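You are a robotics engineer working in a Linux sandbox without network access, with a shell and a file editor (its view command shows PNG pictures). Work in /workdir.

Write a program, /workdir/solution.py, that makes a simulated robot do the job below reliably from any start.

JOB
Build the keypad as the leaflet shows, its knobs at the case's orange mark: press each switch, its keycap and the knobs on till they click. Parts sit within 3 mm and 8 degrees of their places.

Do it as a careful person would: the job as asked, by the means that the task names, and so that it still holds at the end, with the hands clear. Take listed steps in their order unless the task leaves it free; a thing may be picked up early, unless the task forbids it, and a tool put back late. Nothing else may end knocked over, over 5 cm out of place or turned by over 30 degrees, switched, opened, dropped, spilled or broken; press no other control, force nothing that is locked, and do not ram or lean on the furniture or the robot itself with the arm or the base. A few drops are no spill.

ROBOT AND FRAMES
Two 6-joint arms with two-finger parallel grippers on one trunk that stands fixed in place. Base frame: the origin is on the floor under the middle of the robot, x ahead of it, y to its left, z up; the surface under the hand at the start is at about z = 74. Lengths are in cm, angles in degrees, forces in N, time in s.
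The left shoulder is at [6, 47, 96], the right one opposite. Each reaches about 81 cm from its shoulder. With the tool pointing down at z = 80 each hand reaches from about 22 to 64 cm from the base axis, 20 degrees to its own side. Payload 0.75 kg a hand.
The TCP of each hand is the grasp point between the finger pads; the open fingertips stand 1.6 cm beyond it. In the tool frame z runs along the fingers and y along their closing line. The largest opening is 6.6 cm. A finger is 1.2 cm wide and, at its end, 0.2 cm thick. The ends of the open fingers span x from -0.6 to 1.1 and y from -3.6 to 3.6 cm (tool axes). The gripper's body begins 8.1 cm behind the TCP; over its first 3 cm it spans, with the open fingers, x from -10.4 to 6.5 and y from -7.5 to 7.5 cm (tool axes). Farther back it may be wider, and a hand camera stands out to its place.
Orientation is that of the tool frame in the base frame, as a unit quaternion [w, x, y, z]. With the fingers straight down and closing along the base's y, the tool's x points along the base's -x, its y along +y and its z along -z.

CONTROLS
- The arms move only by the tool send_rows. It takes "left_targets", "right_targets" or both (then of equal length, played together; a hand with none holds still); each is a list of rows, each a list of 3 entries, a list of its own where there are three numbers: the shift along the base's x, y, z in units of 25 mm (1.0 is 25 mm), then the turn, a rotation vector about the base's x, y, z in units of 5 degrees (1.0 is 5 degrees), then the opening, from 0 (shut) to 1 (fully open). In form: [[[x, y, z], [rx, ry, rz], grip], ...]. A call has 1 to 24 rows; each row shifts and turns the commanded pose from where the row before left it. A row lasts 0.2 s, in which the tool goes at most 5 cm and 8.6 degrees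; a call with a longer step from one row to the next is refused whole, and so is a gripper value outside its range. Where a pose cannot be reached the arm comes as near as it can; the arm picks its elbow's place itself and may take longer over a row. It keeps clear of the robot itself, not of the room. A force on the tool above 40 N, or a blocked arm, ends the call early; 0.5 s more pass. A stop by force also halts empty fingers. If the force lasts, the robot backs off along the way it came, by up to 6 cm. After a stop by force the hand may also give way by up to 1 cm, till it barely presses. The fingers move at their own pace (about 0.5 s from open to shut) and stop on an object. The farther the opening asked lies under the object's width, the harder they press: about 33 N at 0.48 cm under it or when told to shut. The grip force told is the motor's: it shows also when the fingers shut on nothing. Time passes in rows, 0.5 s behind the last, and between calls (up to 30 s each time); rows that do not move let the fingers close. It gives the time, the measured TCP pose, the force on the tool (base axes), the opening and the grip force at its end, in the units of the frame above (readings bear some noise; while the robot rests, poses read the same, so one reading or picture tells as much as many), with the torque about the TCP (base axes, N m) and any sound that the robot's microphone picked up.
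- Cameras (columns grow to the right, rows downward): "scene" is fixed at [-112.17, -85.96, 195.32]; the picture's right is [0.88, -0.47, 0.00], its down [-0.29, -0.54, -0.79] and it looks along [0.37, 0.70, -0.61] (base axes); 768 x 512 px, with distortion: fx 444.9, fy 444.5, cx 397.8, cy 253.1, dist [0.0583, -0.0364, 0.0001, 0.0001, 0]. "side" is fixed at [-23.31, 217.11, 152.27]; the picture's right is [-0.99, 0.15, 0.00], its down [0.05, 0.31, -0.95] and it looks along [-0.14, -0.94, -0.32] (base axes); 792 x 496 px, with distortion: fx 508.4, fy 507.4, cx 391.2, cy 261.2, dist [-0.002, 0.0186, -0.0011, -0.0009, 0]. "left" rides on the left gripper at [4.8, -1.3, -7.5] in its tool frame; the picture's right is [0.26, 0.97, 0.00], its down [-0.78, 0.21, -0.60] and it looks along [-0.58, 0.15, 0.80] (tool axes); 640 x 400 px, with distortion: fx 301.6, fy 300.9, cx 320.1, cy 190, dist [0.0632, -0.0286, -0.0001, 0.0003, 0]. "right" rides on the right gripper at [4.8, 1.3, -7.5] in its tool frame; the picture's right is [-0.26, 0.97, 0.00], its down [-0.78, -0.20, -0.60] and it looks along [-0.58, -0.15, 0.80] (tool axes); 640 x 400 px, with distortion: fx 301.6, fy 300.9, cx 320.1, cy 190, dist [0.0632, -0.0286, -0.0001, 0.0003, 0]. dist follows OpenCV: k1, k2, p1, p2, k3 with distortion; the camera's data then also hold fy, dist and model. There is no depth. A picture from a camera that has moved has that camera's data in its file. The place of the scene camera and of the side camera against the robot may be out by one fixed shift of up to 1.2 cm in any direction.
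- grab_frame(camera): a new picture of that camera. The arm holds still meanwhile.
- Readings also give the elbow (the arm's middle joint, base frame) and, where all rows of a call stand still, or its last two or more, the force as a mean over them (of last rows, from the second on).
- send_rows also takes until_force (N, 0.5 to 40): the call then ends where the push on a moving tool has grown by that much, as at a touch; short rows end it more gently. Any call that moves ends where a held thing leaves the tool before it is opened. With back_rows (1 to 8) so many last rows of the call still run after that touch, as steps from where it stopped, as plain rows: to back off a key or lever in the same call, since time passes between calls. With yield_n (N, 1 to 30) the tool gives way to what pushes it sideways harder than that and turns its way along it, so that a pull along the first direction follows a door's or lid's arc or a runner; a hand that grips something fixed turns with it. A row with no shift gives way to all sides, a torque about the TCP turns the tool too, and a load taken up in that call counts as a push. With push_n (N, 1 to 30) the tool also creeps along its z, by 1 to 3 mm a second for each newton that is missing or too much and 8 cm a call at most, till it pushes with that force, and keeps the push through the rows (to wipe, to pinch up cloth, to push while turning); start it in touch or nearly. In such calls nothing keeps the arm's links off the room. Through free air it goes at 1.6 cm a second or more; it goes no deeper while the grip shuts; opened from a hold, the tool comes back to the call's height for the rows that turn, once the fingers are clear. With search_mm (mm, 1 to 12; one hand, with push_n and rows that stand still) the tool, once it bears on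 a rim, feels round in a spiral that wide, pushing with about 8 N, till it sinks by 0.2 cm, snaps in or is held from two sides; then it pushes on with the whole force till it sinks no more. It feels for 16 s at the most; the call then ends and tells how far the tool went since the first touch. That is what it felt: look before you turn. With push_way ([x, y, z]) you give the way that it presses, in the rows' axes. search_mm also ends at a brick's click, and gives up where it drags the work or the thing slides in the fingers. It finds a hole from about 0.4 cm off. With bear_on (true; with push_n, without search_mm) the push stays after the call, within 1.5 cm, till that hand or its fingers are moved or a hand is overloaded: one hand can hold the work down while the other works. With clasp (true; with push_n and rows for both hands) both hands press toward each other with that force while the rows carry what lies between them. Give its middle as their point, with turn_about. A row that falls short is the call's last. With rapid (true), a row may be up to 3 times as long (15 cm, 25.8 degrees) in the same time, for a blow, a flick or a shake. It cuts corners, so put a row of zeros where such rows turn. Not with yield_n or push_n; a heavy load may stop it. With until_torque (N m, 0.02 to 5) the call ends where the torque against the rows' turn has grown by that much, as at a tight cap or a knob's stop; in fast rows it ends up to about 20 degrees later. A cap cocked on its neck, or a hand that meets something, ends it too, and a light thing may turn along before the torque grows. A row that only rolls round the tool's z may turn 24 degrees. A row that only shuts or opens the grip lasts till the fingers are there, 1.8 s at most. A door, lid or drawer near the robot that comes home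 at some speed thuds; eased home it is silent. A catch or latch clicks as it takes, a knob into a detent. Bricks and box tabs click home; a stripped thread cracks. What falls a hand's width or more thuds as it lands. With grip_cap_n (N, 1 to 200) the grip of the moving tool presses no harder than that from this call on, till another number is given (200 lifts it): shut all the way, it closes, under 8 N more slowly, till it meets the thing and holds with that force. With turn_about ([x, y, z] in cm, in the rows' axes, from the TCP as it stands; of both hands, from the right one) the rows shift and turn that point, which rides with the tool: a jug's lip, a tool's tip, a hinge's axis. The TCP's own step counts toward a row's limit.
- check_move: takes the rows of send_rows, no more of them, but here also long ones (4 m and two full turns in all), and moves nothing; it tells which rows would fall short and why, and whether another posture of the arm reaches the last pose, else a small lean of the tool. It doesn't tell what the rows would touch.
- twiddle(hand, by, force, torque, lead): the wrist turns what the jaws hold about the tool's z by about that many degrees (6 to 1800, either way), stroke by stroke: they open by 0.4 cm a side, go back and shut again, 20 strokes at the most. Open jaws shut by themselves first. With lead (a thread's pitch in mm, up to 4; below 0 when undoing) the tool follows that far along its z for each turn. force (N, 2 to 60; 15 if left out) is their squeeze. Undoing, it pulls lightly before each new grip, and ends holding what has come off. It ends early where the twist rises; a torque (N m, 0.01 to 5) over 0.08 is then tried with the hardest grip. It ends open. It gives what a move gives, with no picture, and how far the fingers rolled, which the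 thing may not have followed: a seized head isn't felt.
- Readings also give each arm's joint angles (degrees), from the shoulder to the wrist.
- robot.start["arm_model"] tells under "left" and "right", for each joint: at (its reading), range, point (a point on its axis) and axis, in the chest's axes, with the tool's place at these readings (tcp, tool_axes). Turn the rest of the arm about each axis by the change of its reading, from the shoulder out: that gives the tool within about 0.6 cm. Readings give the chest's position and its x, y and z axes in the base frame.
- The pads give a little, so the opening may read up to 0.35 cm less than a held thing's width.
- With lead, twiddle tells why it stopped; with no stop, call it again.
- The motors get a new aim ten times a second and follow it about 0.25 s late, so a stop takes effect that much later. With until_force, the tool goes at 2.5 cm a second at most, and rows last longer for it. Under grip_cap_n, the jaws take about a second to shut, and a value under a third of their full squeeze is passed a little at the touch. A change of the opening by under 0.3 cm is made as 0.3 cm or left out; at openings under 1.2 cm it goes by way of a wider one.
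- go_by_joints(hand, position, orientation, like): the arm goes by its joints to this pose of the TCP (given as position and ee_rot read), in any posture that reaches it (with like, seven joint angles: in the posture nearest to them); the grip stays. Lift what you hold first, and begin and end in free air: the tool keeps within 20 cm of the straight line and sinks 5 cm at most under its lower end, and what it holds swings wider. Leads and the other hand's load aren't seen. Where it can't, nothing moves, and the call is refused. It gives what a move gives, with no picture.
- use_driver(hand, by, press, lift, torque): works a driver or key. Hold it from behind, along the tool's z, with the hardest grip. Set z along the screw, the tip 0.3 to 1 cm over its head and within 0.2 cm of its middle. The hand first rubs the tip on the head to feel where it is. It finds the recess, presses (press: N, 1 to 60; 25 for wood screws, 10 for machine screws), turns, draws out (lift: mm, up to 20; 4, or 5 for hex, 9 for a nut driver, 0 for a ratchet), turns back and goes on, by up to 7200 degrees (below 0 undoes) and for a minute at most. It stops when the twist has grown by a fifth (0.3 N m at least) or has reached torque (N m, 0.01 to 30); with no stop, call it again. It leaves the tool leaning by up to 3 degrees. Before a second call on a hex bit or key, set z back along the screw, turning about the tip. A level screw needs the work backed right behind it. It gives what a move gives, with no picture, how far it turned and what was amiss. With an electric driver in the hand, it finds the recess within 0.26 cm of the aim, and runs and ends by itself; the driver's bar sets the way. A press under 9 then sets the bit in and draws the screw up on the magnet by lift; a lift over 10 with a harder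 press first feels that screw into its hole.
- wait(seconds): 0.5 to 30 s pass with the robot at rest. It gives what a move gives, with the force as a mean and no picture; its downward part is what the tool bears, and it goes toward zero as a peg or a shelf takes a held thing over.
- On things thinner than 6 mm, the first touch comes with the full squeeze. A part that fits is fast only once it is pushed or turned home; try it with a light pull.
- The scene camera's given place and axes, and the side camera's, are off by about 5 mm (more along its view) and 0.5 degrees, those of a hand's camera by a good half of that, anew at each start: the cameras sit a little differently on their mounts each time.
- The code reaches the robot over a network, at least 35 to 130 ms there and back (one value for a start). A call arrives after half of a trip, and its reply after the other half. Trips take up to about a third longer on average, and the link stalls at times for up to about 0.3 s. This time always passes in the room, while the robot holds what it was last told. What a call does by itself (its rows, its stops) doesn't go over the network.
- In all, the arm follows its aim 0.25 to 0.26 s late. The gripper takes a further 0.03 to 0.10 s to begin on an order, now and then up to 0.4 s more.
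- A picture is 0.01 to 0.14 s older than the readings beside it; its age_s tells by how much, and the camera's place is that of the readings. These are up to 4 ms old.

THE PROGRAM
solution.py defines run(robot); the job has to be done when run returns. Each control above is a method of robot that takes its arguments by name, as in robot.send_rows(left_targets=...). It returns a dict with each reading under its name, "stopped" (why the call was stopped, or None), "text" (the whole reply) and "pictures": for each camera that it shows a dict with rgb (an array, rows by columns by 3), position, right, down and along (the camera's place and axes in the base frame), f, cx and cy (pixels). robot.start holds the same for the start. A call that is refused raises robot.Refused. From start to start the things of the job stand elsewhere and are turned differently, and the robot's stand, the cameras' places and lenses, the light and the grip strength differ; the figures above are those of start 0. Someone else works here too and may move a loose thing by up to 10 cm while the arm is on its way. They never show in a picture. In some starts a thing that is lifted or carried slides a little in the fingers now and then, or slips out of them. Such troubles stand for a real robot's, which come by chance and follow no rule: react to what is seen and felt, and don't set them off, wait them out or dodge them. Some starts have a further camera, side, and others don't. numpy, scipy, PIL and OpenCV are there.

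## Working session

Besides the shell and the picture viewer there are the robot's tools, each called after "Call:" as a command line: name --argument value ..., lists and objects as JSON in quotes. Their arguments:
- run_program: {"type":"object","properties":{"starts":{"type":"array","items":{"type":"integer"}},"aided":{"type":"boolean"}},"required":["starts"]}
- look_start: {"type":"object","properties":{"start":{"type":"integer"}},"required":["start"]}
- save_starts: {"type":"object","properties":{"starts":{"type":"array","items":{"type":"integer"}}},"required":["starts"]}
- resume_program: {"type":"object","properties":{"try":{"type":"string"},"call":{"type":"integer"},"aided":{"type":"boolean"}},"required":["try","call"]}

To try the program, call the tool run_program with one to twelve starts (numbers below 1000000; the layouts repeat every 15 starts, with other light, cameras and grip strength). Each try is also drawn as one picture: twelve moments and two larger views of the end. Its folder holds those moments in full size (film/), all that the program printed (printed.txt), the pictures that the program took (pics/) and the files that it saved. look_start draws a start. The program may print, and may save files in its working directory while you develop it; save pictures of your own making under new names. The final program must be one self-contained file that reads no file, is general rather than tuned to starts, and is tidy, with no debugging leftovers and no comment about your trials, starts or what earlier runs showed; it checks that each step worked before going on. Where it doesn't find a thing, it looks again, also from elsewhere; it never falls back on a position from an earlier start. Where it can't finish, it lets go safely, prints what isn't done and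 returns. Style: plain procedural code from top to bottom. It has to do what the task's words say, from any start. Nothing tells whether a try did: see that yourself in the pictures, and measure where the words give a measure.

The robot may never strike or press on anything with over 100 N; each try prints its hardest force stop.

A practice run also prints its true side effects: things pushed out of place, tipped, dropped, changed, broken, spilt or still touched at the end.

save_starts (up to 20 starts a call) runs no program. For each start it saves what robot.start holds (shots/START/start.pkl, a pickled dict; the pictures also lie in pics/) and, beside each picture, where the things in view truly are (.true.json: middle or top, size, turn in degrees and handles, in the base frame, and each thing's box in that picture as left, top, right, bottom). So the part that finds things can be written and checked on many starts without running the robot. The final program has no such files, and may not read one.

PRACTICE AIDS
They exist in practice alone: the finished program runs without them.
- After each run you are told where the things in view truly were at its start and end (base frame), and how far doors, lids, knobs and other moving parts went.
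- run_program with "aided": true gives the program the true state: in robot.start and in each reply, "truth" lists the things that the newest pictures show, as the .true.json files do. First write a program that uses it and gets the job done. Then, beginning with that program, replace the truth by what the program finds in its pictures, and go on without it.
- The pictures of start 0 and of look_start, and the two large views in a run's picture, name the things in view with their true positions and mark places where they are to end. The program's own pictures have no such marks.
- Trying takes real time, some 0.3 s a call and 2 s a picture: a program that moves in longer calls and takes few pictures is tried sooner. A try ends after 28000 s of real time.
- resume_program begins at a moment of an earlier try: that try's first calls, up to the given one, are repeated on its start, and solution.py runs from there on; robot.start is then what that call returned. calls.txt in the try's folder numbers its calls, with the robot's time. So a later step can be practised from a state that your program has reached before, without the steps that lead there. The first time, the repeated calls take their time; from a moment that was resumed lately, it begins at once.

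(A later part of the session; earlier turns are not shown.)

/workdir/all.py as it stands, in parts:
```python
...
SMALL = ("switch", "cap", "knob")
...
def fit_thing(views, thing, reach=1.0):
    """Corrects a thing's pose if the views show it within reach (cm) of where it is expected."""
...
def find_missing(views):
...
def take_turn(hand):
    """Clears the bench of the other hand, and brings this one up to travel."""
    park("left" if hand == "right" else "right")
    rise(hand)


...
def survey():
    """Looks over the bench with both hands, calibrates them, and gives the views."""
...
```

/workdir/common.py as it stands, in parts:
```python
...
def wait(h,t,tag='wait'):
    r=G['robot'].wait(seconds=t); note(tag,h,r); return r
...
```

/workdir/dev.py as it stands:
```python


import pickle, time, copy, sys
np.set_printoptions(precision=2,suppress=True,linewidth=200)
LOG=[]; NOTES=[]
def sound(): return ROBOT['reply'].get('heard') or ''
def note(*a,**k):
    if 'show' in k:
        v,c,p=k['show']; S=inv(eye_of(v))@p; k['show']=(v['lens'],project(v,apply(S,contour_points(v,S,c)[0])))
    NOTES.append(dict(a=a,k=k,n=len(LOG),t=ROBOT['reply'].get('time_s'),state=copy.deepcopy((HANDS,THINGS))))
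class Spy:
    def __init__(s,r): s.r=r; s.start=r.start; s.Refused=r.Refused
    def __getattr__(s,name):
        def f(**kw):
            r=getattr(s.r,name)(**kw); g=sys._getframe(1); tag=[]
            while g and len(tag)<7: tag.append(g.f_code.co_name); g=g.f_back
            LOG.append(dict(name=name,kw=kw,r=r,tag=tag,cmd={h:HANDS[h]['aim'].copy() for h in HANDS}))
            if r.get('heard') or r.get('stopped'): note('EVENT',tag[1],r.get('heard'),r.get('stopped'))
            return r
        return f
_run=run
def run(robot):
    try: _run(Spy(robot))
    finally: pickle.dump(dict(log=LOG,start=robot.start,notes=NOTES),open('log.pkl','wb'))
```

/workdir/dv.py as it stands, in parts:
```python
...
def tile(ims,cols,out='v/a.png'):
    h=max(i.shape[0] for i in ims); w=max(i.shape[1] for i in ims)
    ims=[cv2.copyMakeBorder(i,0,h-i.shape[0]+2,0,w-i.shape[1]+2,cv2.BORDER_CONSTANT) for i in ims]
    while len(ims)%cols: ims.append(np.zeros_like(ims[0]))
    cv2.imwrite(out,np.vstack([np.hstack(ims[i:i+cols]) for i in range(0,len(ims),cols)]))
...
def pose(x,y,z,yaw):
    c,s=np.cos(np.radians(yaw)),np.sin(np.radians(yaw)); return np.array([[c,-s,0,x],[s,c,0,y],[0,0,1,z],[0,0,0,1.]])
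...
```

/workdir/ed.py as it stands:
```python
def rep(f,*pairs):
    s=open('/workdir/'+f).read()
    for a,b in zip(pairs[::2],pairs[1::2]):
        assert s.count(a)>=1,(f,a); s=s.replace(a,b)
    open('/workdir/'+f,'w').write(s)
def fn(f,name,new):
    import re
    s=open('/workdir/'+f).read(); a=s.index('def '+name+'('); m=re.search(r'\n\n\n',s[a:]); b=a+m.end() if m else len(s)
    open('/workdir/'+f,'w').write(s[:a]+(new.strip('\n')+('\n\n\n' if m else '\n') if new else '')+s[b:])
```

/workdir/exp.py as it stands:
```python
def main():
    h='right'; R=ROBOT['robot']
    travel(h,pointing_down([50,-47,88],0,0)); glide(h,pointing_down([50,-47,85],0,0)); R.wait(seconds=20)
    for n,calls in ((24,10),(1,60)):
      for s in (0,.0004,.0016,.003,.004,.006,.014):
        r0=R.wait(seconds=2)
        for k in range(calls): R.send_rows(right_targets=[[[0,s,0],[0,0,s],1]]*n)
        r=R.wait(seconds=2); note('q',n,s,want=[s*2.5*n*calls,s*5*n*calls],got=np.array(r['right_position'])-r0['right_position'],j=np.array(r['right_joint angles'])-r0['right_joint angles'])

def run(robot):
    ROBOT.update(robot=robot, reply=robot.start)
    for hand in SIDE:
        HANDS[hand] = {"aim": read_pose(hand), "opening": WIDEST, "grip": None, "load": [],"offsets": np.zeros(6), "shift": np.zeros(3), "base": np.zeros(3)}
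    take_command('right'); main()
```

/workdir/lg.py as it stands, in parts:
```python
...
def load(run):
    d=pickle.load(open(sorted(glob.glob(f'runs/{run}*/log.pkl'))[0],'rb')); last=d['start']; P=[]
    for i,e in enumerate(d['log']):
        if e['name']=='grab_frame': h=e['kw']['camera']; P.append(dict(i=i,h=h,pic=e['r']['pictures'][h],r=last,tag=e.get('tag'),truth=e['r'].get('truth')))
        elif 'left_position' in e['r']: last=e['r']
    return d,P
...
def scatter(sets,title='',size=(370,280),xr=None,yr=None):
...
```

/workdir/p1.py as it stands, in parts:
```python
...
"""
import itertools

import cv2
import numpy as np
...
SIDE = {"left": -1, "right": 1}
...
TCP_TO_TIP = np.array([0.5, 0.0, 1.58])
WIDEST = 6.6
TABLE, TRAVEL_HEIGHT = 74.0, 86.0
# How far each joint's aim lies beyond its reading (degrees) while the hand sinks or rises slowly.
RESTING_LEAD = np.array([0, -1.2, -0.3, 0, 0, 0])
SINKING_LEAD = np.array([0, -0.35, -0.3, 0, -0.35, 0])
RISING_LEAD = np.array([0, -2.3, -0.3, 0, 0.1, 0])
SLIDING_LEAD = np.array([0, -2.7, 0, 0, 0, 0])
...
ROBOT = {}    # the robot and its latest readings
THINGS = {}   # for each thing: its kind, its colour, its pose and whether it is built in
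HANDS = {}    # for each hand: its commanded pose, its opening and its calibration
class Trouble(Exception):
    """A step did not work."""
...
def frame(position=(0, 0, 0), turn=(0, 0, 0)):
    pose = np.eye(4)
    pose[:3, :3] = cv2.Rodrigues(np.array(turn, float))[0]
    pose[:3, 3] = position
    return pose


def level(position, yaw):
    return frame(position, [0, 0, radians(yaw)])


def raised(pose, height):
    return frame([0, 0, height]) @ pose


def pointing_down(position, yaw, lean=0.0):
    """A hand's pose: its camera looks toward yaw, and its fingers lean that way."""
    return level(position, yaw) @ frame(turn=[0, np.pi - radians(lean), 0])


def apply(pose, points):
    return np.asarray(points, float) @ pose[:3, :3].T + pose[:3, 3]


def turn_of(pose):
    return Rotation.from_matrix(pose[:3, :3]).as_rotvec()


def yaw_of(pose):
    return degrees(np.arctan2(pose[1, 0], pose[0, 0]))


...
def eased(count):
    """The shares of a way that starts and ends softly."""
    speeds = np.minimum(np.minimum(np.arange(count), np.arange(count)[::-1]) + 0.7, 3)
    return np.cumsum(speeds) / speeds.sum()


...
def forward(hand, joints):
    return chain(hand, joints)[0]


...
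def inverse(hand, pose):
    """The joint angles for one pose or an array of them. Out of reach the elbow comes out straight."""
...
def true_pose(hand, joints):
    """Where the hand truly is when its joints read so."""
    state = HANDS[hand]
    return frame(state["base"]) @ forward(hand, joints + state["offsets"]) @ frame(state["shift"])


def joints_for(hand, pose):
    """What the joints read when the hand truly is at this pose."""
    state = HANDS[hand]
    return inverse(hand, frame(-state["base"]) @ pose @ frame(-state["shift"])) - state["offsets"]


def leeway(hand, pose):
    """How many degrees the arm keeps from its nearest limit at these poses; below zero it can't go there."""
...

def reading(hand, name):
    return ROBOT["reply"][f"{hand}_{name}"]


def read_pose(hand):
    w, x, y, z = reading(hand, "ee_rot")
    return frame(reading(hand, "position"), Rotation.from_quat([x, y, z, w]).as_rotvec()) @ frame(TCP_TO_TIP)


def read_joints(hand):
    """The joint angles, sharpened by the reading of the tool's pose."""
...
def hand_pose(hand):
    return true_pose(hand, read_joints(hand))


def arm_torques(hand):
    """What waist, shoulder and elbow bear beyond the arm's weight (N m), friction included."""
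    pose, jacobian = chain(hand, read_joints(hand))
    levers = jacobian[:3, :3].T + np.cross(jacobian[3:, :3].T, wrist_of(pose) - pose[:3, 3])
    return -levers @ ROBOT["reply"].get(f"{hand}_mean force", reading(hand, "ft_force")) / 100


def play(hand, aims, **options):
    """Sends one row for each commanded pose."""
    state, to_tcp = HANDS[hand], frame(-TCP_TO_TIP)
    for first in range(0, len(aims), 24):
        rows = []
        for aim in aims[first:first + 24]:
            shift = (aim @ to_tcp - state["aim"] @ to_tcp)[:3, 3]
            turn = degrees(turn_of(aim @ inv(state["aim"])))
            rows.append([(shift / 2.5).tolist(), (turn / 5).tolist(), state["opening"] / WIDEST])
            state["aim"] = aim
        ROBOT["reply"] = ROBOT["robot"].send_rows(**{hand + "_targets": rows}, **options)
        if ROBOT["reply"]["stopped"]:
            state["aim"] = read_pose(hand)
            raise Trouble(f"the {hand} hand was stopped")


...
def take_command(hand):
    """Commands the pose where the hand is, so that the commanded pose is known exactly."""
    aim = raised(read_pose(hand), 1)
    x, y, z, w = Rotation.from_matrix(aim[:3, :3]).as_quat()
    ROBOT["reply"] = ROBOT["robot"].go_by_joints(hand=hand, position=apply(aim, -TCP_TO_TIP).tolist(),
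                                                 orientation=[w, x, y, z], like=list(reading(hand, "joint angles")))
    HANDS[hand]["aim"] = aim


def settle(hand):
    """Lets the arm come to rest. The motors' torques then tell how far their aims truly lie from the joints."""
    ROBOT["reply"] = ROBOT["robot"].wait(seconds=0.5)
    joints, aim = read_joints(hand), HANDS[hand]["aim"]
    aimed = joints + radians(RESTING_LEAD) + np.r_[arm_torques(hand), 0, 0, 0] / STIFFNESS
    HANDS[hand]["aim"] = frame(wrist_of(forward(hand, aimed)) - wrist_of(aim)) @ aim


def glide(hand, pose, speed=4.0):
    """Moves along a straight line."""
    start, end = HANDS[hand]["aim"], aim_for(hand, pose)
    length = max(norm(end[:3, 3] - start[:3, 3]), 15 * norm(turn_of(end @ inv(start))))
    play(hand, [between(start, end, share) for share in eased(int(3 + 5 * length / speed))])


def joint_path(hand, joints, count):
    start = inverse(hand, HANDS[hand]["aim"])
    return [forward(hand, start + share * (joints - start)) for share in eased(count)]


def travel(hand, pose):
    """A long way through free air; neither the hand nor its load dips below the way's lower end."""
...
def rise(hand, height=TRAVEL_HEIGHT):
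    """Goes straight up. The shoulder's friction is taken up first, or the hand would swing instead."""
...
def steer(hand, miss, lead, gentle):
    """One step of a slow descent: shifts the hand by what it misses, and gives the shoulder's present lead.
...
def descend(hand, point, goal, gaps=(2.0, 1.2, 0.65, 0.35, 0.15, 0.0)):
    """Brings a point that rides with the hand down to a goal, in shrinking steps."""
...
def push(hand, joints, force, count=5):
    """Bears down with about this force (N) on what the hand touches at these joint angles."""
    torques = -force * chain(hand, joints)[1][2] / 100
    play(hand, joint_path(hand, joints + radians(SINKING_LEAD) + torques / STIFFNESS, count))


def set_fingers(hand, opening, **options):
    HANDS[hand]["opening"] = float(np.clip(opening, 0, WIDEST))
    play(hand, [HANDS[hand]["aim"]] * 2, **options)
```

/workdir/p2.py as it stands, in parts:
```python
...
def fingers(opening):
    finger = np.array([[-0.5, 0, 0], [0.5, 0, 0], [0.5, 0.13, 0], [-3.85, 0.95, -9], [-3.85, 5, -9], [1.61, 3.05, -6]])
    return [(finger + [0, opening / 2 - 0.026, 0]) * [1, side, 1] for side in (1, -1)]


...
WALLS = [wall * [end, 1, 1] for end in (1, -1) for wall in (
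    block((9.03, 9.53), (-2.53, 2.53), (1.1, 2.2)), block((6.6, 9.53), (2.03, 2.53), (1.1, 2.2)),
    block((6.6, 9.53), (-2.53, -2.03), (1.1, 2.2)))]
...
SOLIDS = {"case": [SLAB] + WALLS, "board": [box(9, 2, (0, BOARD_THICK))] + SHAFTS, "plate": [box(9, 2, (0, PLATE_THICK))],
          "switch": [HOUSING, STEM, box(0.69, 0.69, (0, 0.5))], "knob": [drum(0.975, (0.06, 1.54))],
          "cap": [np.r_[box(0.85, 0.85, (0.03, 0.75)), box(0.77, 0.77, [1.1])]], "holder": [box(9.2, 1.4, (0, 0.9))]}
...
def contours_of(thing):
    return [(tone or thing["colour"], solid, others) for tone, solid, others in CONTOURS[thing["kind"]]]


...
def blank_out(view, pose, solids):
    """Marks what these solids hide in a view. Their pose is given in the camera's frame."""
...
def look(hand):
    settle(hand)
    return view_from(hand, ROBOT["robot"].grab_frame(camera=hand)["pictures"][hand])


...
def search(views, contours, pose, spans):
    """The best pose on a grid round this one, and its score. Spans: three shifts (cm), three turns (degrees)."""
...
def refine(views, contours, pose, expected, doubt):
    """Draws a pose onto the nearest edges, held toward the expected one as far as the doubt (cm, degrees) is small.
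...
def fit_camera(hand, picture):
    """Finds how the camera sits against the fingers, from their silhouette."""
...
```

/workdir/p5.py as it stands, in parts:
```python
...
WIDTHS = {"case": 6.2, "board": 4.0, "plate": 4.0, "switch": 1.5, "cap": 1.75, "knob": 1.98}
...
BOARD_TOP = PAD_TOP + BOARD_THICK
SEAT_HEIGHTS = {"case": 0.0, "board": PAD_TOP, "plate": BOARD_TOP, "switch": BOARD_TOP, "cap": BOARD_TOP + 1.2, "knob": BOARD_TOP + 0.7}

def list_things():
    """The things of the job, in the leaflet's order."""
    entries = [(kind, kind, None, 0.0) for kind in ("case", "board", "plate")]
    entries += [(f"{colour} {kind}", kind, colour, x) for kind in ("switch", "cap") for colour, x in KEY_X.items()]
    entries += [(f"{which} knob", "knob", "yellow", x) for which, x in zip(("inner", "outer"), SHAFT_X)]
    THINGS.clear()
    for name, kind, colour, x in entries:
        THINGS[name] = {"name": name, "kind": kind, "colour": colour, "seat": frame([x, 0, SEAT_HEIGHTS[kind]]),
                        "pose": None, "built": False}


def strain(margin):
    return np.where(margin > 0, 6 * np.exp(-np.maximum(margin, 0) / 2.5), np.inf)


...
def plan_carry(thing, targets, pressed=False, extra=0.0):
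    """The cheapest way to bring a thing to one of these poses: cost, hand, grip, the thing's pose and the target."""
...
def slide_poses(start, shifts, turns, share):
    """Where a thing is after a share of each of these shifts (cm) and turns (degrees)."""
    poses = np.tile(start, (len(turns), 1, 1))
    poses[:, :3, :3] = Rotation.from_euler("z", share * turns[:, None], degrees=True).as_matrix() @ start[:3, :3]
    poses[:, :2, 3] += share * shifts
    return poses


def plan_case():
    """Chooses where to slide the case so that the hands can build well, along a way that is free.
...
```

Call:
run_program --starts '[4]' --aided true

```text
start 4: the program ran to its end; ended at 808 s after 522 calls; force stops 0; side effects: none; picture: runs/026_start4/film.png
truly, at the start (base frame, cm): keypad case middle [53.2, 1.1, 75.1], turned -19.0 degrees; keypad board middle [48.3, 23.0, 76.7], turned -123.0 degrees; switch plate middle [55.0, 18.7, 76.0], turned -123.0 degrees; red key switch middle [59.7, -30.2, 75.6], turned -117.0 degrees; yellow key switch middle [64.5, -20.5, 75.6], turned -117.0 degrees; green key switch middle [58.1, -33.4, 75.6], turned -117.0 degrees; blue key switch middle [62.9, -23.8, 75.6], turned -117.0 degrees; purple key switch middle [61.3, -27.0, 75.6], turned -117.0 degrees; red keycap middle [48.5, -16.0, 74.5], turned -86.0 degrees; yellow keycap middle [35.3, -28.2, 74.5], turned 108.0 degrees; green keycap middle [48.0, -9.1, 74.5], turned 176.0 degrees; blue keycap middle [41.8, -38.0, 74.5], turned -159.0 degrees; purple keycap middle [43.2, -31.1, 74.5], turned -116.0 degrees; brass knob middle [48.4, -22.3, 74.8], turned -107.0 degrees; brass knob middle [41.7, -26.6, 74.8], turned -143.0 degrees; switch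 holder middle [61.3, -27.0, 74.4], turned -117.0 degrees
truly, at the end (base frame, cm): keypad case middle [53.2, 1.1, 75.1], turned -19.0 degrees; keypad board middle [48.3, 23.0, 76.7], turned -123.0 degrees; switch plate middle [55.0, 18.7, 76.0], turned -123.0 degrees; red key switch middle [59.7, -30.2, 75.6], turned -117.0 degrees; yellow key switch middle [64.5, -20.5, 75.6], turned -117.0 degrees; green key switch middle [58.1, -33.4, 75.6], turned -117.0 degrees; blue key switch middle [62.9, -23.8, 75.6], turned -117.0 degrees; purple key switch middle [61.3, -27.0, 75.6], turned -117.0 degrees; red keycap middle [48.5, -16.0, 74.5], turned -86.0 degrees; yellow keycap middle [35.3, -28.2, 74.5], turned 108.0 degrees; green keycap middle [48.0, -9.1, 74.5], turned 176.0 degrees; blue keycap middle [41.8, -38.0, 74.5], turned -159.0 degrees; purple keycap middle [43.2, -31.1, 74.5], turned -116.0 degrees; brass knob middle [48.4, -22.3, 74.8], turned -107.0 degrees; brass knob middle [41.7, -26.6, 74.8], turned -143.0 degrees; switch holder middle [61.3, -27.0, 74.4], turned -117.0 degrees
```

```bash
cd /workdir; python nt.py 026
```

```text
#0 c16 q 24 0 want=[0.00 0] got=[-0.04 -0.01 -0.21] j=[-0.10 0.30 0.00 0.00 0.00 0.00 0.00]
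#1 c28 q 24 0.00 want=[0.24 0.48] got=[-0.03 0.03 -0.06] j=[0.00 0.10 0.00 0.00 0.00 0.00 0.00]
#2 c40 q 24 0.00 want=[0.96 1.92] got=[-0.04 -0.11 0.00] j=[-0.10 0.00 0.00 0.00 0.10 0.10 -2.50]
#3 c52 q 24 0.00 want=[1.80 3.60] got=[0.01 2.32 0.02] j=[3.10 0.00 0.00 -0.10 -0.20 0.00 0.70]
#4 c64 q 24 0.00 want=[2.40 4.80] got=[-0.05 2.36 0.01] j=[2.90 0.20 0.00 -0.20 0.30 -0.10 -1.80]
#5 c76 q 24 0.01 want=[3.60 7.20] got=[-0.01 2.38 0.07] j=[3.00 0.30 0.00 -0.70 -0.10 0.20 -3.90]
#6 c88 q 24 0.01 want=[8.40 16.80] got=[-0.07 9.47 0.09] j=[11.50 4.10 0.00 -7.30 -0.10 3.40 -5.70]
#7 c150 q 1 0 want=[0.00 0] got=[0.14 0.10 -0.19] j=[0.00 0.40 0.00 -0.40 0.20 0.00 -0.10]
#8 c212 q 1 0.00 want=[0.06 0.12] got=[-0.05 -0.01 -0.07] j=[0.00 0.10 0.00 0.00 0.00 0.00 0.00]
#9 c274 q 1 0.00 want=[0.24 0.48] got=[-0.11 0.06 -0.18] j=[0.10 -0.10 0.00 0.50 -0.10 -0.40 -0.20]
#10 c336 q 1 0.00 want=[0.45 0.90] got=[0.09 0.53 0.28] j=[0.50 0.30 0.00 -1.10 0.20 0.80 -0.20]
#11 c398 q 1 0.00 want=[0.60 1.20] got=[-0.01 0.60 -0.01] j=[0.80 0.30 0.00 -0.50 -0.30 0.20 -0.50]
#12 c460 q 1 0.01 want=[0.90 1.80] got=[0.02 0.51 -0.11] j=[0.50 0.40 0.00 -0.50 0.20 0.00 -1.30]
#13 c522 q 1 0.01 want=[2.10 4.20] got=[0.00 2.28 0.22] j=[2.40 1.40 0.00 -2.80 0.10 1.20 -1.70]
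```

```bash
cd /workdir; python - <<'E'
from ed import *
fn('p1.py','settle','')
rep('p2.py','''    settle(hand)
''','''    ROBOT["reply"] = ROBOT["robot"].wait(seconds=0.5)
''')
fn('p1.py','play','''def play(hand, aims, **options):
    """Sends one row for each commanded pose. The robot takes steps in hundredths of a cm and a degree."""
    state = HANDS[hand]
    for first in range(0, len(aims), 24):
        rows = []
        for aim in aims[first:first + 24]:
            old, new = state["aim"] @ frame(-TCP_TO_TIP), aim @ frame(-TCP_TO_TIP)
            shift, turn = np.round([(new - old)[:3, 3], degrees(turn_of(new @ inv(old)))], 2)
            rows.append([(shift / 2.5).tolist(), (turn / 5).tolist(), state["opening"] / WIDEST])
            state["aim"] = frame(old[:3, 3] + shift, radians(turn)) @ frame(-old[:3, 3]) @ state["aim"]
        ROBOT["reply"] = ROBOT["robot"].send_rows(**{hand + "_targets": rows}, **options)
        if ROBOT["reply"]["stopped"]:
            state["aim"] = read_pose(hand)
            raise Trouble(f"the {hand} hand was stopped")
''')
fn('exp.py','main','''def main():
    h='right'
    travel(h,pointing_down([55,-22,86],110,0)); glide(h,pointing_down([55,-22,84],110,0))
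    for mode in ('one','still','roll','side'):
        for j,step in ((2,.15),(2,-.15),(4,.08),(4,-.08),(6,.2)):
            for k in range(16):
                a=HANDS[h]['aim']; u=inverse(h,a); u+=radians(step)*(np.eye(6)[j] if j<6 else np.array([0,-.5,1,0,-.5,0])); b=forward(h,u)
                play(h,{'one':[b],'still':[b]*8,'roll':[b@level([0,0,0],5),b,b],'side':[raised(b,.4),b,b]}[mode])
                ROBOT['reply']=ROBOT['robot'].wait(seconds=.5)
                note('ramp',mode,j if j<6 else 2,step,u=degrees(inverse(h,HANDS[h]['aim'])),q=degrees(read_joints(h)),t=arm_torques(h))
''')
E
grep -c "def run" exp.py || cat >> exp.py <<'E'


def run(robot):
    ROBOT.update(robot=robot, reply=robot.start)
    for hand in SIDE:
        HANDS[hand] = {"aim": read_pose(hand), "opening": WIDEST, "grip": None, "load": [],"offsets": np.zeros(6), "shift": np.zeros(3), "base": np.zeros(3)}
    take_command('right'); main()
E
cat p?.py exp.py dev.py > solution.py
```

```text
0
```

Call:
run_program --starts '[4]' --aided true

```text
start 4: the program ran to its end; ended at 782 s after 643 calls; force stops 0; side effects: none; picture: runs/027_start4/film.png
truly, at the start (base frame, cm): keypad case middle [53.2, 1.1, 75.1], turned -19.0 degrees; keypad board middle [48.3, 23.0, 76.7], turned -123.0 degrees; switch plate middle [55.0, 18.7, 76.0], turned -123.0 degrees; red key switch middle [59.7, -30.2, 75.6], turned -117.0 degrees; yellow key switch middle [64.5, -20.5, 75.6], turned -117.0 degrees; green key switch middle [58.1, -33.4, 75.6], turned -117.0 degrees; blue key switch middle [62.9, -23.8, 75.6], turned -117.0 degrees; purple key switch middle [61.3, -27.0, 75.6], turned -117.0 degrees; red keycap middle [48.5, -16.0, 74.5], turned -86.0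 degrees; yellow keycap middle [35.3, -28.2, 74.5], turned 108.0 degrees; green keycap middle [48.0, -9.1, 74.5], turned 176.0 degrees; blue keycap middle [41.8, -38.0, 74.5], turned -159.0 degrees; purple keycap middle [43.2, -31.1, 74.5], turned -116.0 degrees; brass knob middle [48.4, -22.3, 74.8], turned -107.0 degrees; brass knob middle [41.7, -26.6, 74.8], turned -143.0 degrees; switch holder middle [61.3, -27.0, 74.4], turned -117.0 degrees
truly, at the end (base frame, cm): keypad case middle [53.2, 1.1, 75.1], turned -19.0 degrees; keypad board middle [48.3, 23.0, 76.7], turned -123.0 degrees; switch plate middle [55.0, 18.7, 76.0], turned -123.0 degrees; red key switch middle [59.7, -30.2, 75.6], turned -117.0 degrees; yellow key switch middle [64.5, -20.5, 75.6], turned -117.0 degrees; green key switch middle [58.1, -33.4, 75.6], turned -117.0 degrees; blue key switch middle [62.9, -23.8, 75.6], turned -117.0 degrees; purple key switch middle [61.3, -27.0, 75.6], turned -117.0 degrees; red keycap middle [48.5, -16.0, 74.5], turned -86.0 degrees; yellow keycap middle [35.3, -28.2, 74.5], turned 108.0 degrees; green keycap middle [48.0, -9.1, 74.5], turned 176.0 degrees; blue keycap middle [41.8, -38.0, 74.5], turned -159.0 degrees; purple keycap middle [43.2, -31.1, 74.5], turned -116.0 degrees; brass knob middle [48.4, -22.3, 74.8], turned -107.0 degrees; brass knob middle [41.7, -26.6, 74.8], turned -143.0 degrees; switch holder middle [61.3, -27.0, 74.4], turned -117.0 degrees
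```

```bash
cd /workdir; cat > t20.py <<'E'
from off import *
d,P=lg.load(sys.argv[1]); N=[x for x in d['notes'] if x['a'][0]=='ramp']; ims=[]
for k in range(0,len(N),80):
    g=N[k:k+80]; u,q,t=[np.array([x['k'][n] for x in g]) for n in 'uqt']; i=np.arange(len(g))
    ims.append(lg.scatter([(i,(u-q)[:,2]),(i,(u-q)[:,4]),(i,t[:,2]/4),(i,(u-q)[:,1])],str(g[0]['a'][1])+' lead elbow red, wrist blue, tau2/4 green, shoulder black',size=(1400,250)))
tile(ims,1)
E
python t20.py 027
```

```text
(no output)
```

View /workdir/v/a.png

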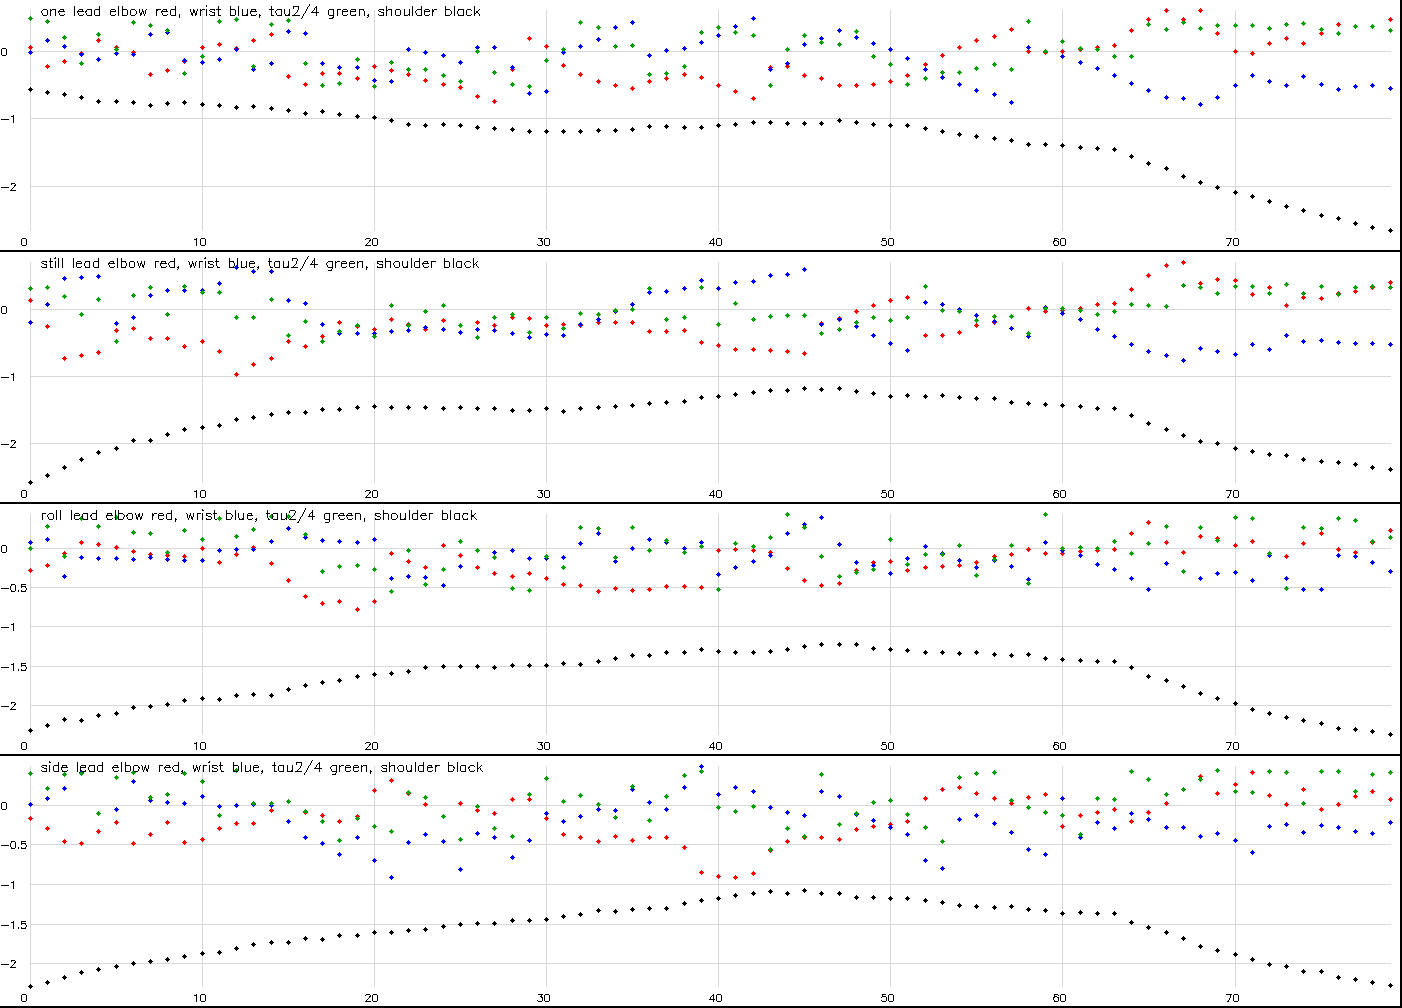

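```bash
cd /workdir; cp p6.py old/p6_exp.py; python - <<'E'
from ed import *
rep('p1.py','RESTING_LEAD = np.array([0, -1.2, -0.3, 0, 0, 0])\n','',
'''        ROBOT["reply"] = ROBOT["robot"].send_rows(**{hand + "_targets": rows}, **options)
''','''        receive(ROBOT["robot"].send_rows(**{hand + "_targets": rows}, **options))
''','''def reading(''','''def receive(reply):
    ROBOT["reply"] = reply
    ROBOT["sounds"] += re.findall("snap|click|pop", reply.get("heard") or "")


def reading(''','import itertools\n','import itertools\nimport re\n',
'''    ROBOT["reply"] = ROBOT["robot"].go_by_joints(hand=hand, position=apply(aim, -TCP_TO_TIP).tolist(),
                                                 orientation=[w, x, y, z], like=list(reading(hand, "joint angles")))
''','''    receive(ROBOT["robot"].go_by_joints(hand=hand, position=apply(aim, -TCP_TO_TIP).tolist(),
                                        orientation=[w, x, y, z], like=list(reading(hand, "joint angles"))))
''')
rep('p2.py','ROBOT["reply"] = ROBOT["robot"].wait(seconds=0.5)','receive(ROBOT["robot"].wait(seconds=0.5))')
rep('p5.py','"cap": BOARD_TOP + 1.2','"cap": BOARD_TOP + 1.3','"pose": None, "built": False}','"pose": None, "built": False, "done": False}')
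E
cat > p6.py <<'E'
# ---------------------------------------------------------------- picking and placing

# How far above its seat a part first meets what it goes into.
ENTRIES = {"board": 0.7, "plate": 0.55, "switch": 0.55, "cap": 0.4, "knob": 1.0}


def above(pose):
    return raised(pose, max(TRAVEL_HEIGHT - pose[2, 3], 3))


def hover(pose):
    """A pose over this one, from which the camera sees where the fingertips will be."""
    back = 5 * max(-pose[2, 0], 0) * pose[:3, 0] * [1, 1, 0] / pose[2, 2] ** 2
    return frame(back + [0, 0, 5]) @ pose


def look_from(hand, pose):
    if norm((hand_pose(hand) - pose)[:2, 3]) > 2 or norm(turn_of(inv(pose) @ hand_pose(hand))) > radians(10):
        take_turn(hand)
        travel(hand, above(pose))
    glide(hand, pose)
    return look(hand)


def confirm(view, thing):
    if not fit_thing([view], thing):
        thing["pose"] = None
        raise Trouble(f"the {thing['name']} isn't where it was")


def fit_held(view, thing):
    """Measures how a thing sits in the fingers."""
    state, hand_at = HANDS[view["hand"]], true_pose(view["hand"], view["joints"])
    contours, expected = contours_of(thing), hand_at @ inv(state["grip"])
    pose, _ = search([view], contours, expected, [0.5, 0.1, 0.1, 0, 0, 0])
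    doubt = [0.5, 0.05, 0.06, 1, 1, 1] if thing["kind"] in SMALL else [0.5, 0.1, 0.15, 2, 2, 1]
    pose, support = refine([view], contours, pose, expected, doubt)
    note("held", thing["name"], n=len(support), sup=support.mean(), d=np.r_[(inv(expected) @ pose)[:3, 3], degrees(turn_of(inv(expected) @ pose))], show=(view, contours, pose))
    state["grip"] = inv(pose) @ hand_at
    state["load"] = [apply(inv(state["grip"]), solid) for solid in SOLIDS[thing["kind"]]]
    blank_out(view, inv(state["camera"]), state["load"])


def pick(hand, thing, grip, taken_as):
    state, width = HANDS[hand], WIDTHS[thing["kind"]]
    spot = inv(thing["pose"]) @ taken_as @ grip
    state["opening"] = WIDEST
    confirm(look_from(hand, hover(thing["pose"] @ spot)), thing)
    state["opening"] = min(width + 1.0, WIDEST)
    goal = thing["pose"] @ spot
    glide(hand, raised(goal, 3.2))
    descend(hand, np.zeros(3), goal[:3, 3])
    set_fingers(hand, 0)
    note("grip", thing["name"], width=reading(hand, "gripper_width"), lean=degrees(np.arcsin(-grip[2, 0])))
    if abs(reading(hand, "gripper_width") - width + 0.1) > 0.35:
        let_go(hand)
        raise Trouble(f"the fingers missed the {thing['name']}")
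    state["grip"] = frame((grip @ inv(goal) @ hand_pose(hand) - grip)[:3, 3] * [1, 0, 1]) @ grip
    fit_held(look(hand), thing)


def let_go(hand):
    set_fingers(hand, reading(hand, "gripper_width") + 1.0)
    HANDS[hand].update(grip=None, load=[])
    rise(hand)
    set_fingers(hand, WIDEST)


def slide_case():
    """The case is too heavy to lift, so it is slid to where both hands reach it well."""
    case = THINGS["case"]
    for _ in range(3):
        gain, hand, grip, shift, turn = plan_case()
        note("slide", gain, hand, shift, turn)
        if gain < 8:
            return
        pick(hand, case, grip, case["pose"])
        poses = [slide_poses(case["pose"], shift, np.array([turn]), share)[0] @ HANDS[hand]["grip"]
                 for share in np.r_[0, eased(int(6 + max(1.5 * norm(shift), abs(turn) / 3)))]]
        joints = joints_for(hand, np.array(poses)) + radians(SLIDING_LEAD)
        play(hand, joint_path(hand, joints[0], 3) + [forward(hand, angles) for angles in joints])
        push(hand, read_joints(hand), -3)
        case["pose"] = hand_pose(hand) @ inv(HANDS[hand]["grip"])
        case["pose"] = level([*case["pose"][:2, 3], TABLE], yaw_of(case["pose"]))
        let_go(hand)
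        confirm(look(hand), case)


def lower(hand, target, entry):
    """Lowers what the hand holds to a target pose, till it rests. It is lined up by this height above it."""
    grip = HANDS[hand]["grip"]
    point, goal = inv(grip)[:3, 3], target[:3, 3]
    glide(hand, raised(target @ grip, 3.2 + entry))
    lead = descend(hand, point, goal + [0, 0, entry])
    heights = [hand_pose(hand)[2, 3]]
    while not ROBOT["sounds"] and (len(heights) < 3 or heights[-3] - heights[-1] > 0.1):
        miss = goal - apply(hand_pose(hand), point)
        if miss[2] > 0.1:
            break
        lead = steer(hand, np.r_[np.clip(miss[:2], -0.15, 0.15), -0.3], lead, True)
        heights.append(hand_pose(hand)[2, 3])
    note("sunk", len(heights), at=apply(inv(target) @ hand_pose(hand), point), f=reading(hand, "ft_force"))


def sits_home(view, thing):
    """Whether a view shows a part in its place on the keypad."""
    seat = THINGS["case"]["pose"] @ thing["seat"]
    around = [apply(inv(thing["seat"]) @ other["seat"], solid) for other in THINGS.values()
              if other["built"] and other["kind"] in SMALL and other["seat"][0, 3] != thing["seat"][0, 3] for solid in SOLIDS[other["kind"]]]
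    if thing["kind"] not in SMALL:
        around = [apply(inv(thing["seat"]), wall) for wall in WALLS]
    contours = [(tone, solid, others + around) for tone, solid, others in contours_of(thing)]
    pose, _ = search([view], contours, seat, [0.2, 0.2, 0, 0, 0, 8 * (thing["kind"] in ("switch", "cap"))])
    pose, support = refine([view], contours, pose, seat, [0.3, 0.3, 0.05, 0.3, 0.3, 8])
    off = inv(seat) @ pose
    note("home", thing["name"], n=len(support), sup=support.mean(), d=np.r_[off[:3, 3], degrees(turn_of(off))], show=(view, contours, pose))
    return len(support) > 15 and support.mean() > 0.72 and norm(off[:3, 3]) < 0.25


def fit_in(hand, thing):
    state, case = HANDS[hand], THINGS["case"]
    spot = thing["seat"] @ state["grip"]
    # The board and the plate hide the case below them, so it is looked at from aside.
    asides = [(0, 0)] if thing["kind"] in SMALL else [(-8, 9), (-8, -9), (1, 5), (1, -5)]
    poses = [hover(case["pose"] @ frame(np.sign(np.diag(spot)[:3]) * [x, y * SIDE[hand], 0]) @ spot) for x, y in asides]
    view = look_from(hand, max(poses, key=lambda pose: min(leeway(hand, above(pose)), 2)))
    fit_held(view, thing)
    confirm(view, case)
    if thing["kind"] not in SMALL:
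        rise(hand)
        travel(hand, above(case["pose"] @ thing["seat"] @ state["grip"]))
    ROBOT["sounds"].clear()
    lower(hand, case["pose"] @ thing["seat"], ENTRIES[thing["kind"]])
    thing["built"] = True
    let_go(hand)
    view = look_from(hand, hover(case["pose"] @ spot))
    confirm(view, case)
    note("truth", thing["name"])
    if not sits_home(view, thing):
        raise Trouble(f"the {thing['name']} didn't go in")


def press(thing):
    """Presses a part home with the shut fingertips."""
    case = THINGS["case"]
    top = thing["seat"] @ frame([0, 0, 0.1 + max(solid[:, 2].max() for solid in SOLIDS[thing["kind"]])])
    hand, spot, corner = plan_press(case["pose"] @ top)
    HANDS[hand]["opening"] = WIDEST
    confirm(look_from(hand, hover(case["pose"] @ top @ spot)), case)
    HANDS[hand]["opening"] = 0
    glide(hand, raised(case["pose"] @ top @ spot, 3.2))
    descend(hand, corner, (case["pose"] @ top)[:3, 3], (2.0, 1.2, 0.65, 0.35, 0.1, -0.15, -0.3))
    joints = read_joints(hand)
    log = []
    for force in range(3, 25, 2):
        push(hand, joints, force, 3)
        log.append(reading(hand, "ft_force")[2])
        if ROBOT["sounds"][-1:] == ["snap"] or norm(reading(hand, "ft_force")) > 31:
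            break
    note("pressed", thing["name"], ROBOT["sounds"][:], fz=np.round(log).astype(int), f=reading(hand, "ft_force"), at=apply(inv(case["pose"] @ top) @ hand_pose(hand), corner))
    push(hand, joints, 0)
    rise(hand)
    set_fingers(hand, WIDEST)
    view = look(hand)
    confirm(view, case)
    sits_home(view, thing)
    note("truth", thing["name"])


def run(robot):
    ROBOT.update(robot=robot, reply=robot.start, sounds=[])
    for hand in SIDE:
        HANDS[hand] = {"aim": read_pose(hand), "opening": WIDEST, "grip": None, "load": [],
                       "offsets": np.zeros(6), "shift": np.zeros(3), "base": np.zeros(3)}
        fit_camera(hand, robot.start["pictures"][hand])
    for hand in SIDE:
        take_command(hand)
    list_things()
    find_missing(survey())
    note("found", [name for name, thing in THINGS.items() if thing["pose"] is None])
    case = THINGS["case"]
    slide_case()
    for thing in list(THINGS.values())[1:]:
        note("begin", thing["name"])
        _, hand, grip, taken_as, _ = plan_carry(thing, (case["pose"] @ thing["seat"])[None])
        pick(hand, thing, grip, taken_as)
        rise(hand)
        fit_in(hand, thing)
        if thing["kind"] in SMALL and ROBOT["sounds"][-1:] != ["snap"]:
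            press(thing)


E
cat >> p5.py <<'E'
def plan_press(top):
    """The hand that presses best on this place, its pose in the place's frame, and the point of its tips that touches."""
    plans = []
    for hand, yaw, lean in itertools.product(SIDE, range(0, 360, 30), range(-24, 25, 6)):
        corner = np.array([0.4 * np.sign(lean), 0, 0])
        spot = pointing_down([0, 0, 0], yaw, lean) @ frame(-corner)
        way = inv(HANDS[hand]["aim"]) @ top @ spot
        margin = min(leeway(hand, pose) for pose in (raised(top @ spot, -5), above(hover(top @ spot))))
        cost = strain(margin) + (lean / 8) ** 2 + 0.02 * norm(way[:3, 3]) + 0.5 * norm(turn_of(way))
        plans.append((cost, hand, spot, corner))
    return min(plans, key=lambda plan: plan[0])[1:]


E
python - <<'E'
from ed import *
rep('dev.py','''    try: _run(Spy(robot))
''','''    try: _run(Spy(robot))
    except Trouble as t: note('TROUBLE',str(t)); print('TROUBLE',t)
''')
E
sh mk
```

```text
(no output)
```

Call:
run_program --starts '[2,4]' --aided true

```text
start 2: the program ran to its end; ended at 1000 s after 593 calls; force stops 0; side effects: none; picture: runs/028_start2/film.png
truly, at the start (base frame, cm): keypad case middle [45.5, 9.4, 75.1], turned 164.0 degrees; keypad board middle [39.2, 29.9, 76.7], turned -117.0 degrees; switch plate middle [46.3, 26.3, 76.0], turned -117.0 degrees; red key switch middle [62.4, -20.8, 75.6], turned -83.0 degrees; yellow key switch middle [61.2, -10.1, 75.6], turned -83.0 degrees; green key switch middle [62.8, -24.4, 75.6], turned -83.0 degrees; blue key switch middle [61.6, -13.7, 75.6], turned -83.0 degrees; purple key switch middle [62.0, -17.3, 75.6], turned -83.0 degrees; red keycap middle [46.4, -10.8, 74.5], turned 117.0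 degrees; yellow keycap middle [40.6, -14.3, 74.5], turned 93.0 degrees; green keycap middle [55.0, -1.7, 74.5], turned 137.0 degrees; blue keycap middle [53.4, -34.9, 74.5], turned 6.0 degrees; purple keycap middle [52.7, -18.2, 74.5], turned -65.0 degrees; brass knob middle [47.4, -5.9, 74.8], turned -122.0 degrees; brass knob middle [29.5, -14.1, 74.8], turned 138.0 degrees; plate rest middle [42.8, 28.1, 74.9], turned -117.0 degrees
truly, at the end (base frame, cm): keypad case middle [32.6, 0.2, 75.1], turned 128.0 degrees; keypad board middle [32.6, 0.2, 76.4], turned 128.0 degrees; switch plate middle [32.6, 0.2, 75.9], turned 128.0 degrees; red key switch middle [37.2, -5.6, 76.4], turned 39.0 degrees; yellow key switch middle [35.8, -3.9, 76.4], turned 38.0 degrees; green key switch middle [34.4, -2.1, 76.4], turned 38.0 degrees; blue key switch middle [33.1, -0.4, 76.4], turned 39.0 degrees; purple key switch middle [31.7, 1.3, 76.4], turned 38.0 degrees; red keycap middle [37.2, -5.6, 77.5], turned 128.0 degrees; yellow keycap middle [36.4, -4.4, 78.0], turned -49.0 degrees; green keycap middle [55.0, -1.7, 74.5], turned 137.0 degrees; blue keycap middle [53.4, -34.9, 74.5], turned 6.0 degrees; purple keycap middle [52.7, -18.2, 74.5], turned -65.0 degrees; brass knob middle [47.4, -5.9, 74.8], turned -122.0 degrees; brass knob middle [29.5, -14.1, 74.8], turned 138.0 degrees; plate rest middle [42.8, 28.1, 74.9], turned -117.0 degrees
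TROUBLE the case isn't where it was

start 4: the program ran to its end; ended at 964 s after 574 calls; force stops 0; side effects: none; picture: runs/028_start4/film.png
truly, at the start (base frame, cm): keypad case middle [53.2, 1.1, 75.1], turned -19.0 degrees; keypad board middle [48.3, 23.0, 76.7], turned -123.0 degrees; switch plate middle [55.0, 18.7, 76.0], turned -123.0 degrees; red key switch middle [59.7, -30.2, 75.6], turned -117.0 degrees; yellow key switch middle [64.5, -20.5, 75.6], turned -117.0 degrees; green key switch middle [58.1, -33.4, 75.6], turned -117.0 degrees; blue key switch middle [62.9, -23.8, 75.6], turned -117.0 degrees; purple key switch middle [61.3, -27.0, 75.6], turned -117.0 degrees; red keycap middle [48.5, -16.0, 74.5], turned -86.0 degrees; yellow keycap middle [35.3, -28.2, 74.5], turned 108.0 degrees; green keycap middle [48.0, -9.1, 74.5], turned 176.0 degrees; blue keycap middle [41.8, -38.0, 74.5], turned -159.0 degrees; purple keycap middle [43.2, -31.1, 74.5], turned -116.0 degrees; brass knob middle [48.4, -22.3, 74.8], turned -107.0 degrees; brass knob middle [41.7, -26.6, 74.8], turned -143.0 degrees; switch holder middle [61.3, -27.0, 74.4], turned -117.0 degrees
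truly, at the end (base frame, cm): keypad case middle [33.3, 1.0, 75.1], turned -30.0 degrees; keypad board middle [33.3, 1.0, 76.4], turned -30.0 degrees; switch plate middle [33.3, 1.0, 75.9], turned -30.0 degrees; red key switch middle [26.9, 4.7, 76.4], turned -30.0 degrees; yellow key switch middle [28.8, 3.6, 76.4], turned -31.0 degrees; green key switch middle [30.7, 2.5, 76.4], turned -30.0 degrees; blue key switch middle [32.6, 1.4, 76.4], turned -30.0 degrees; purple key switch middle [34.5, 0.3, 76.4], turned 151.0 degrees; red keycap middle [26.9, 4.7, 77.5], turned 61.0 degrees; yellow keycap middle [28.8, 3.6, 77.6], turned 59.0 degrees; green keycap middle [48.0, -9.1, 74.5], turned 176.0 degrees; blue keycap middle [41.8, -38.0, 74.5], turned -159.0 degrees; purple keycap middle [43.2, -31.1, 74.5], turned -116.0 degrees; brass knob middle [48.4, -22.3, 74.8], turned -107.0 degrees; brass knob middle [41.7, -26.6, 74.8], turned -143.0 degrees; gold thumb nut middle [46.0, 60.0, 74.6], turned -90.0 degrees
TROUBLE the yellow cap didn't go in
```

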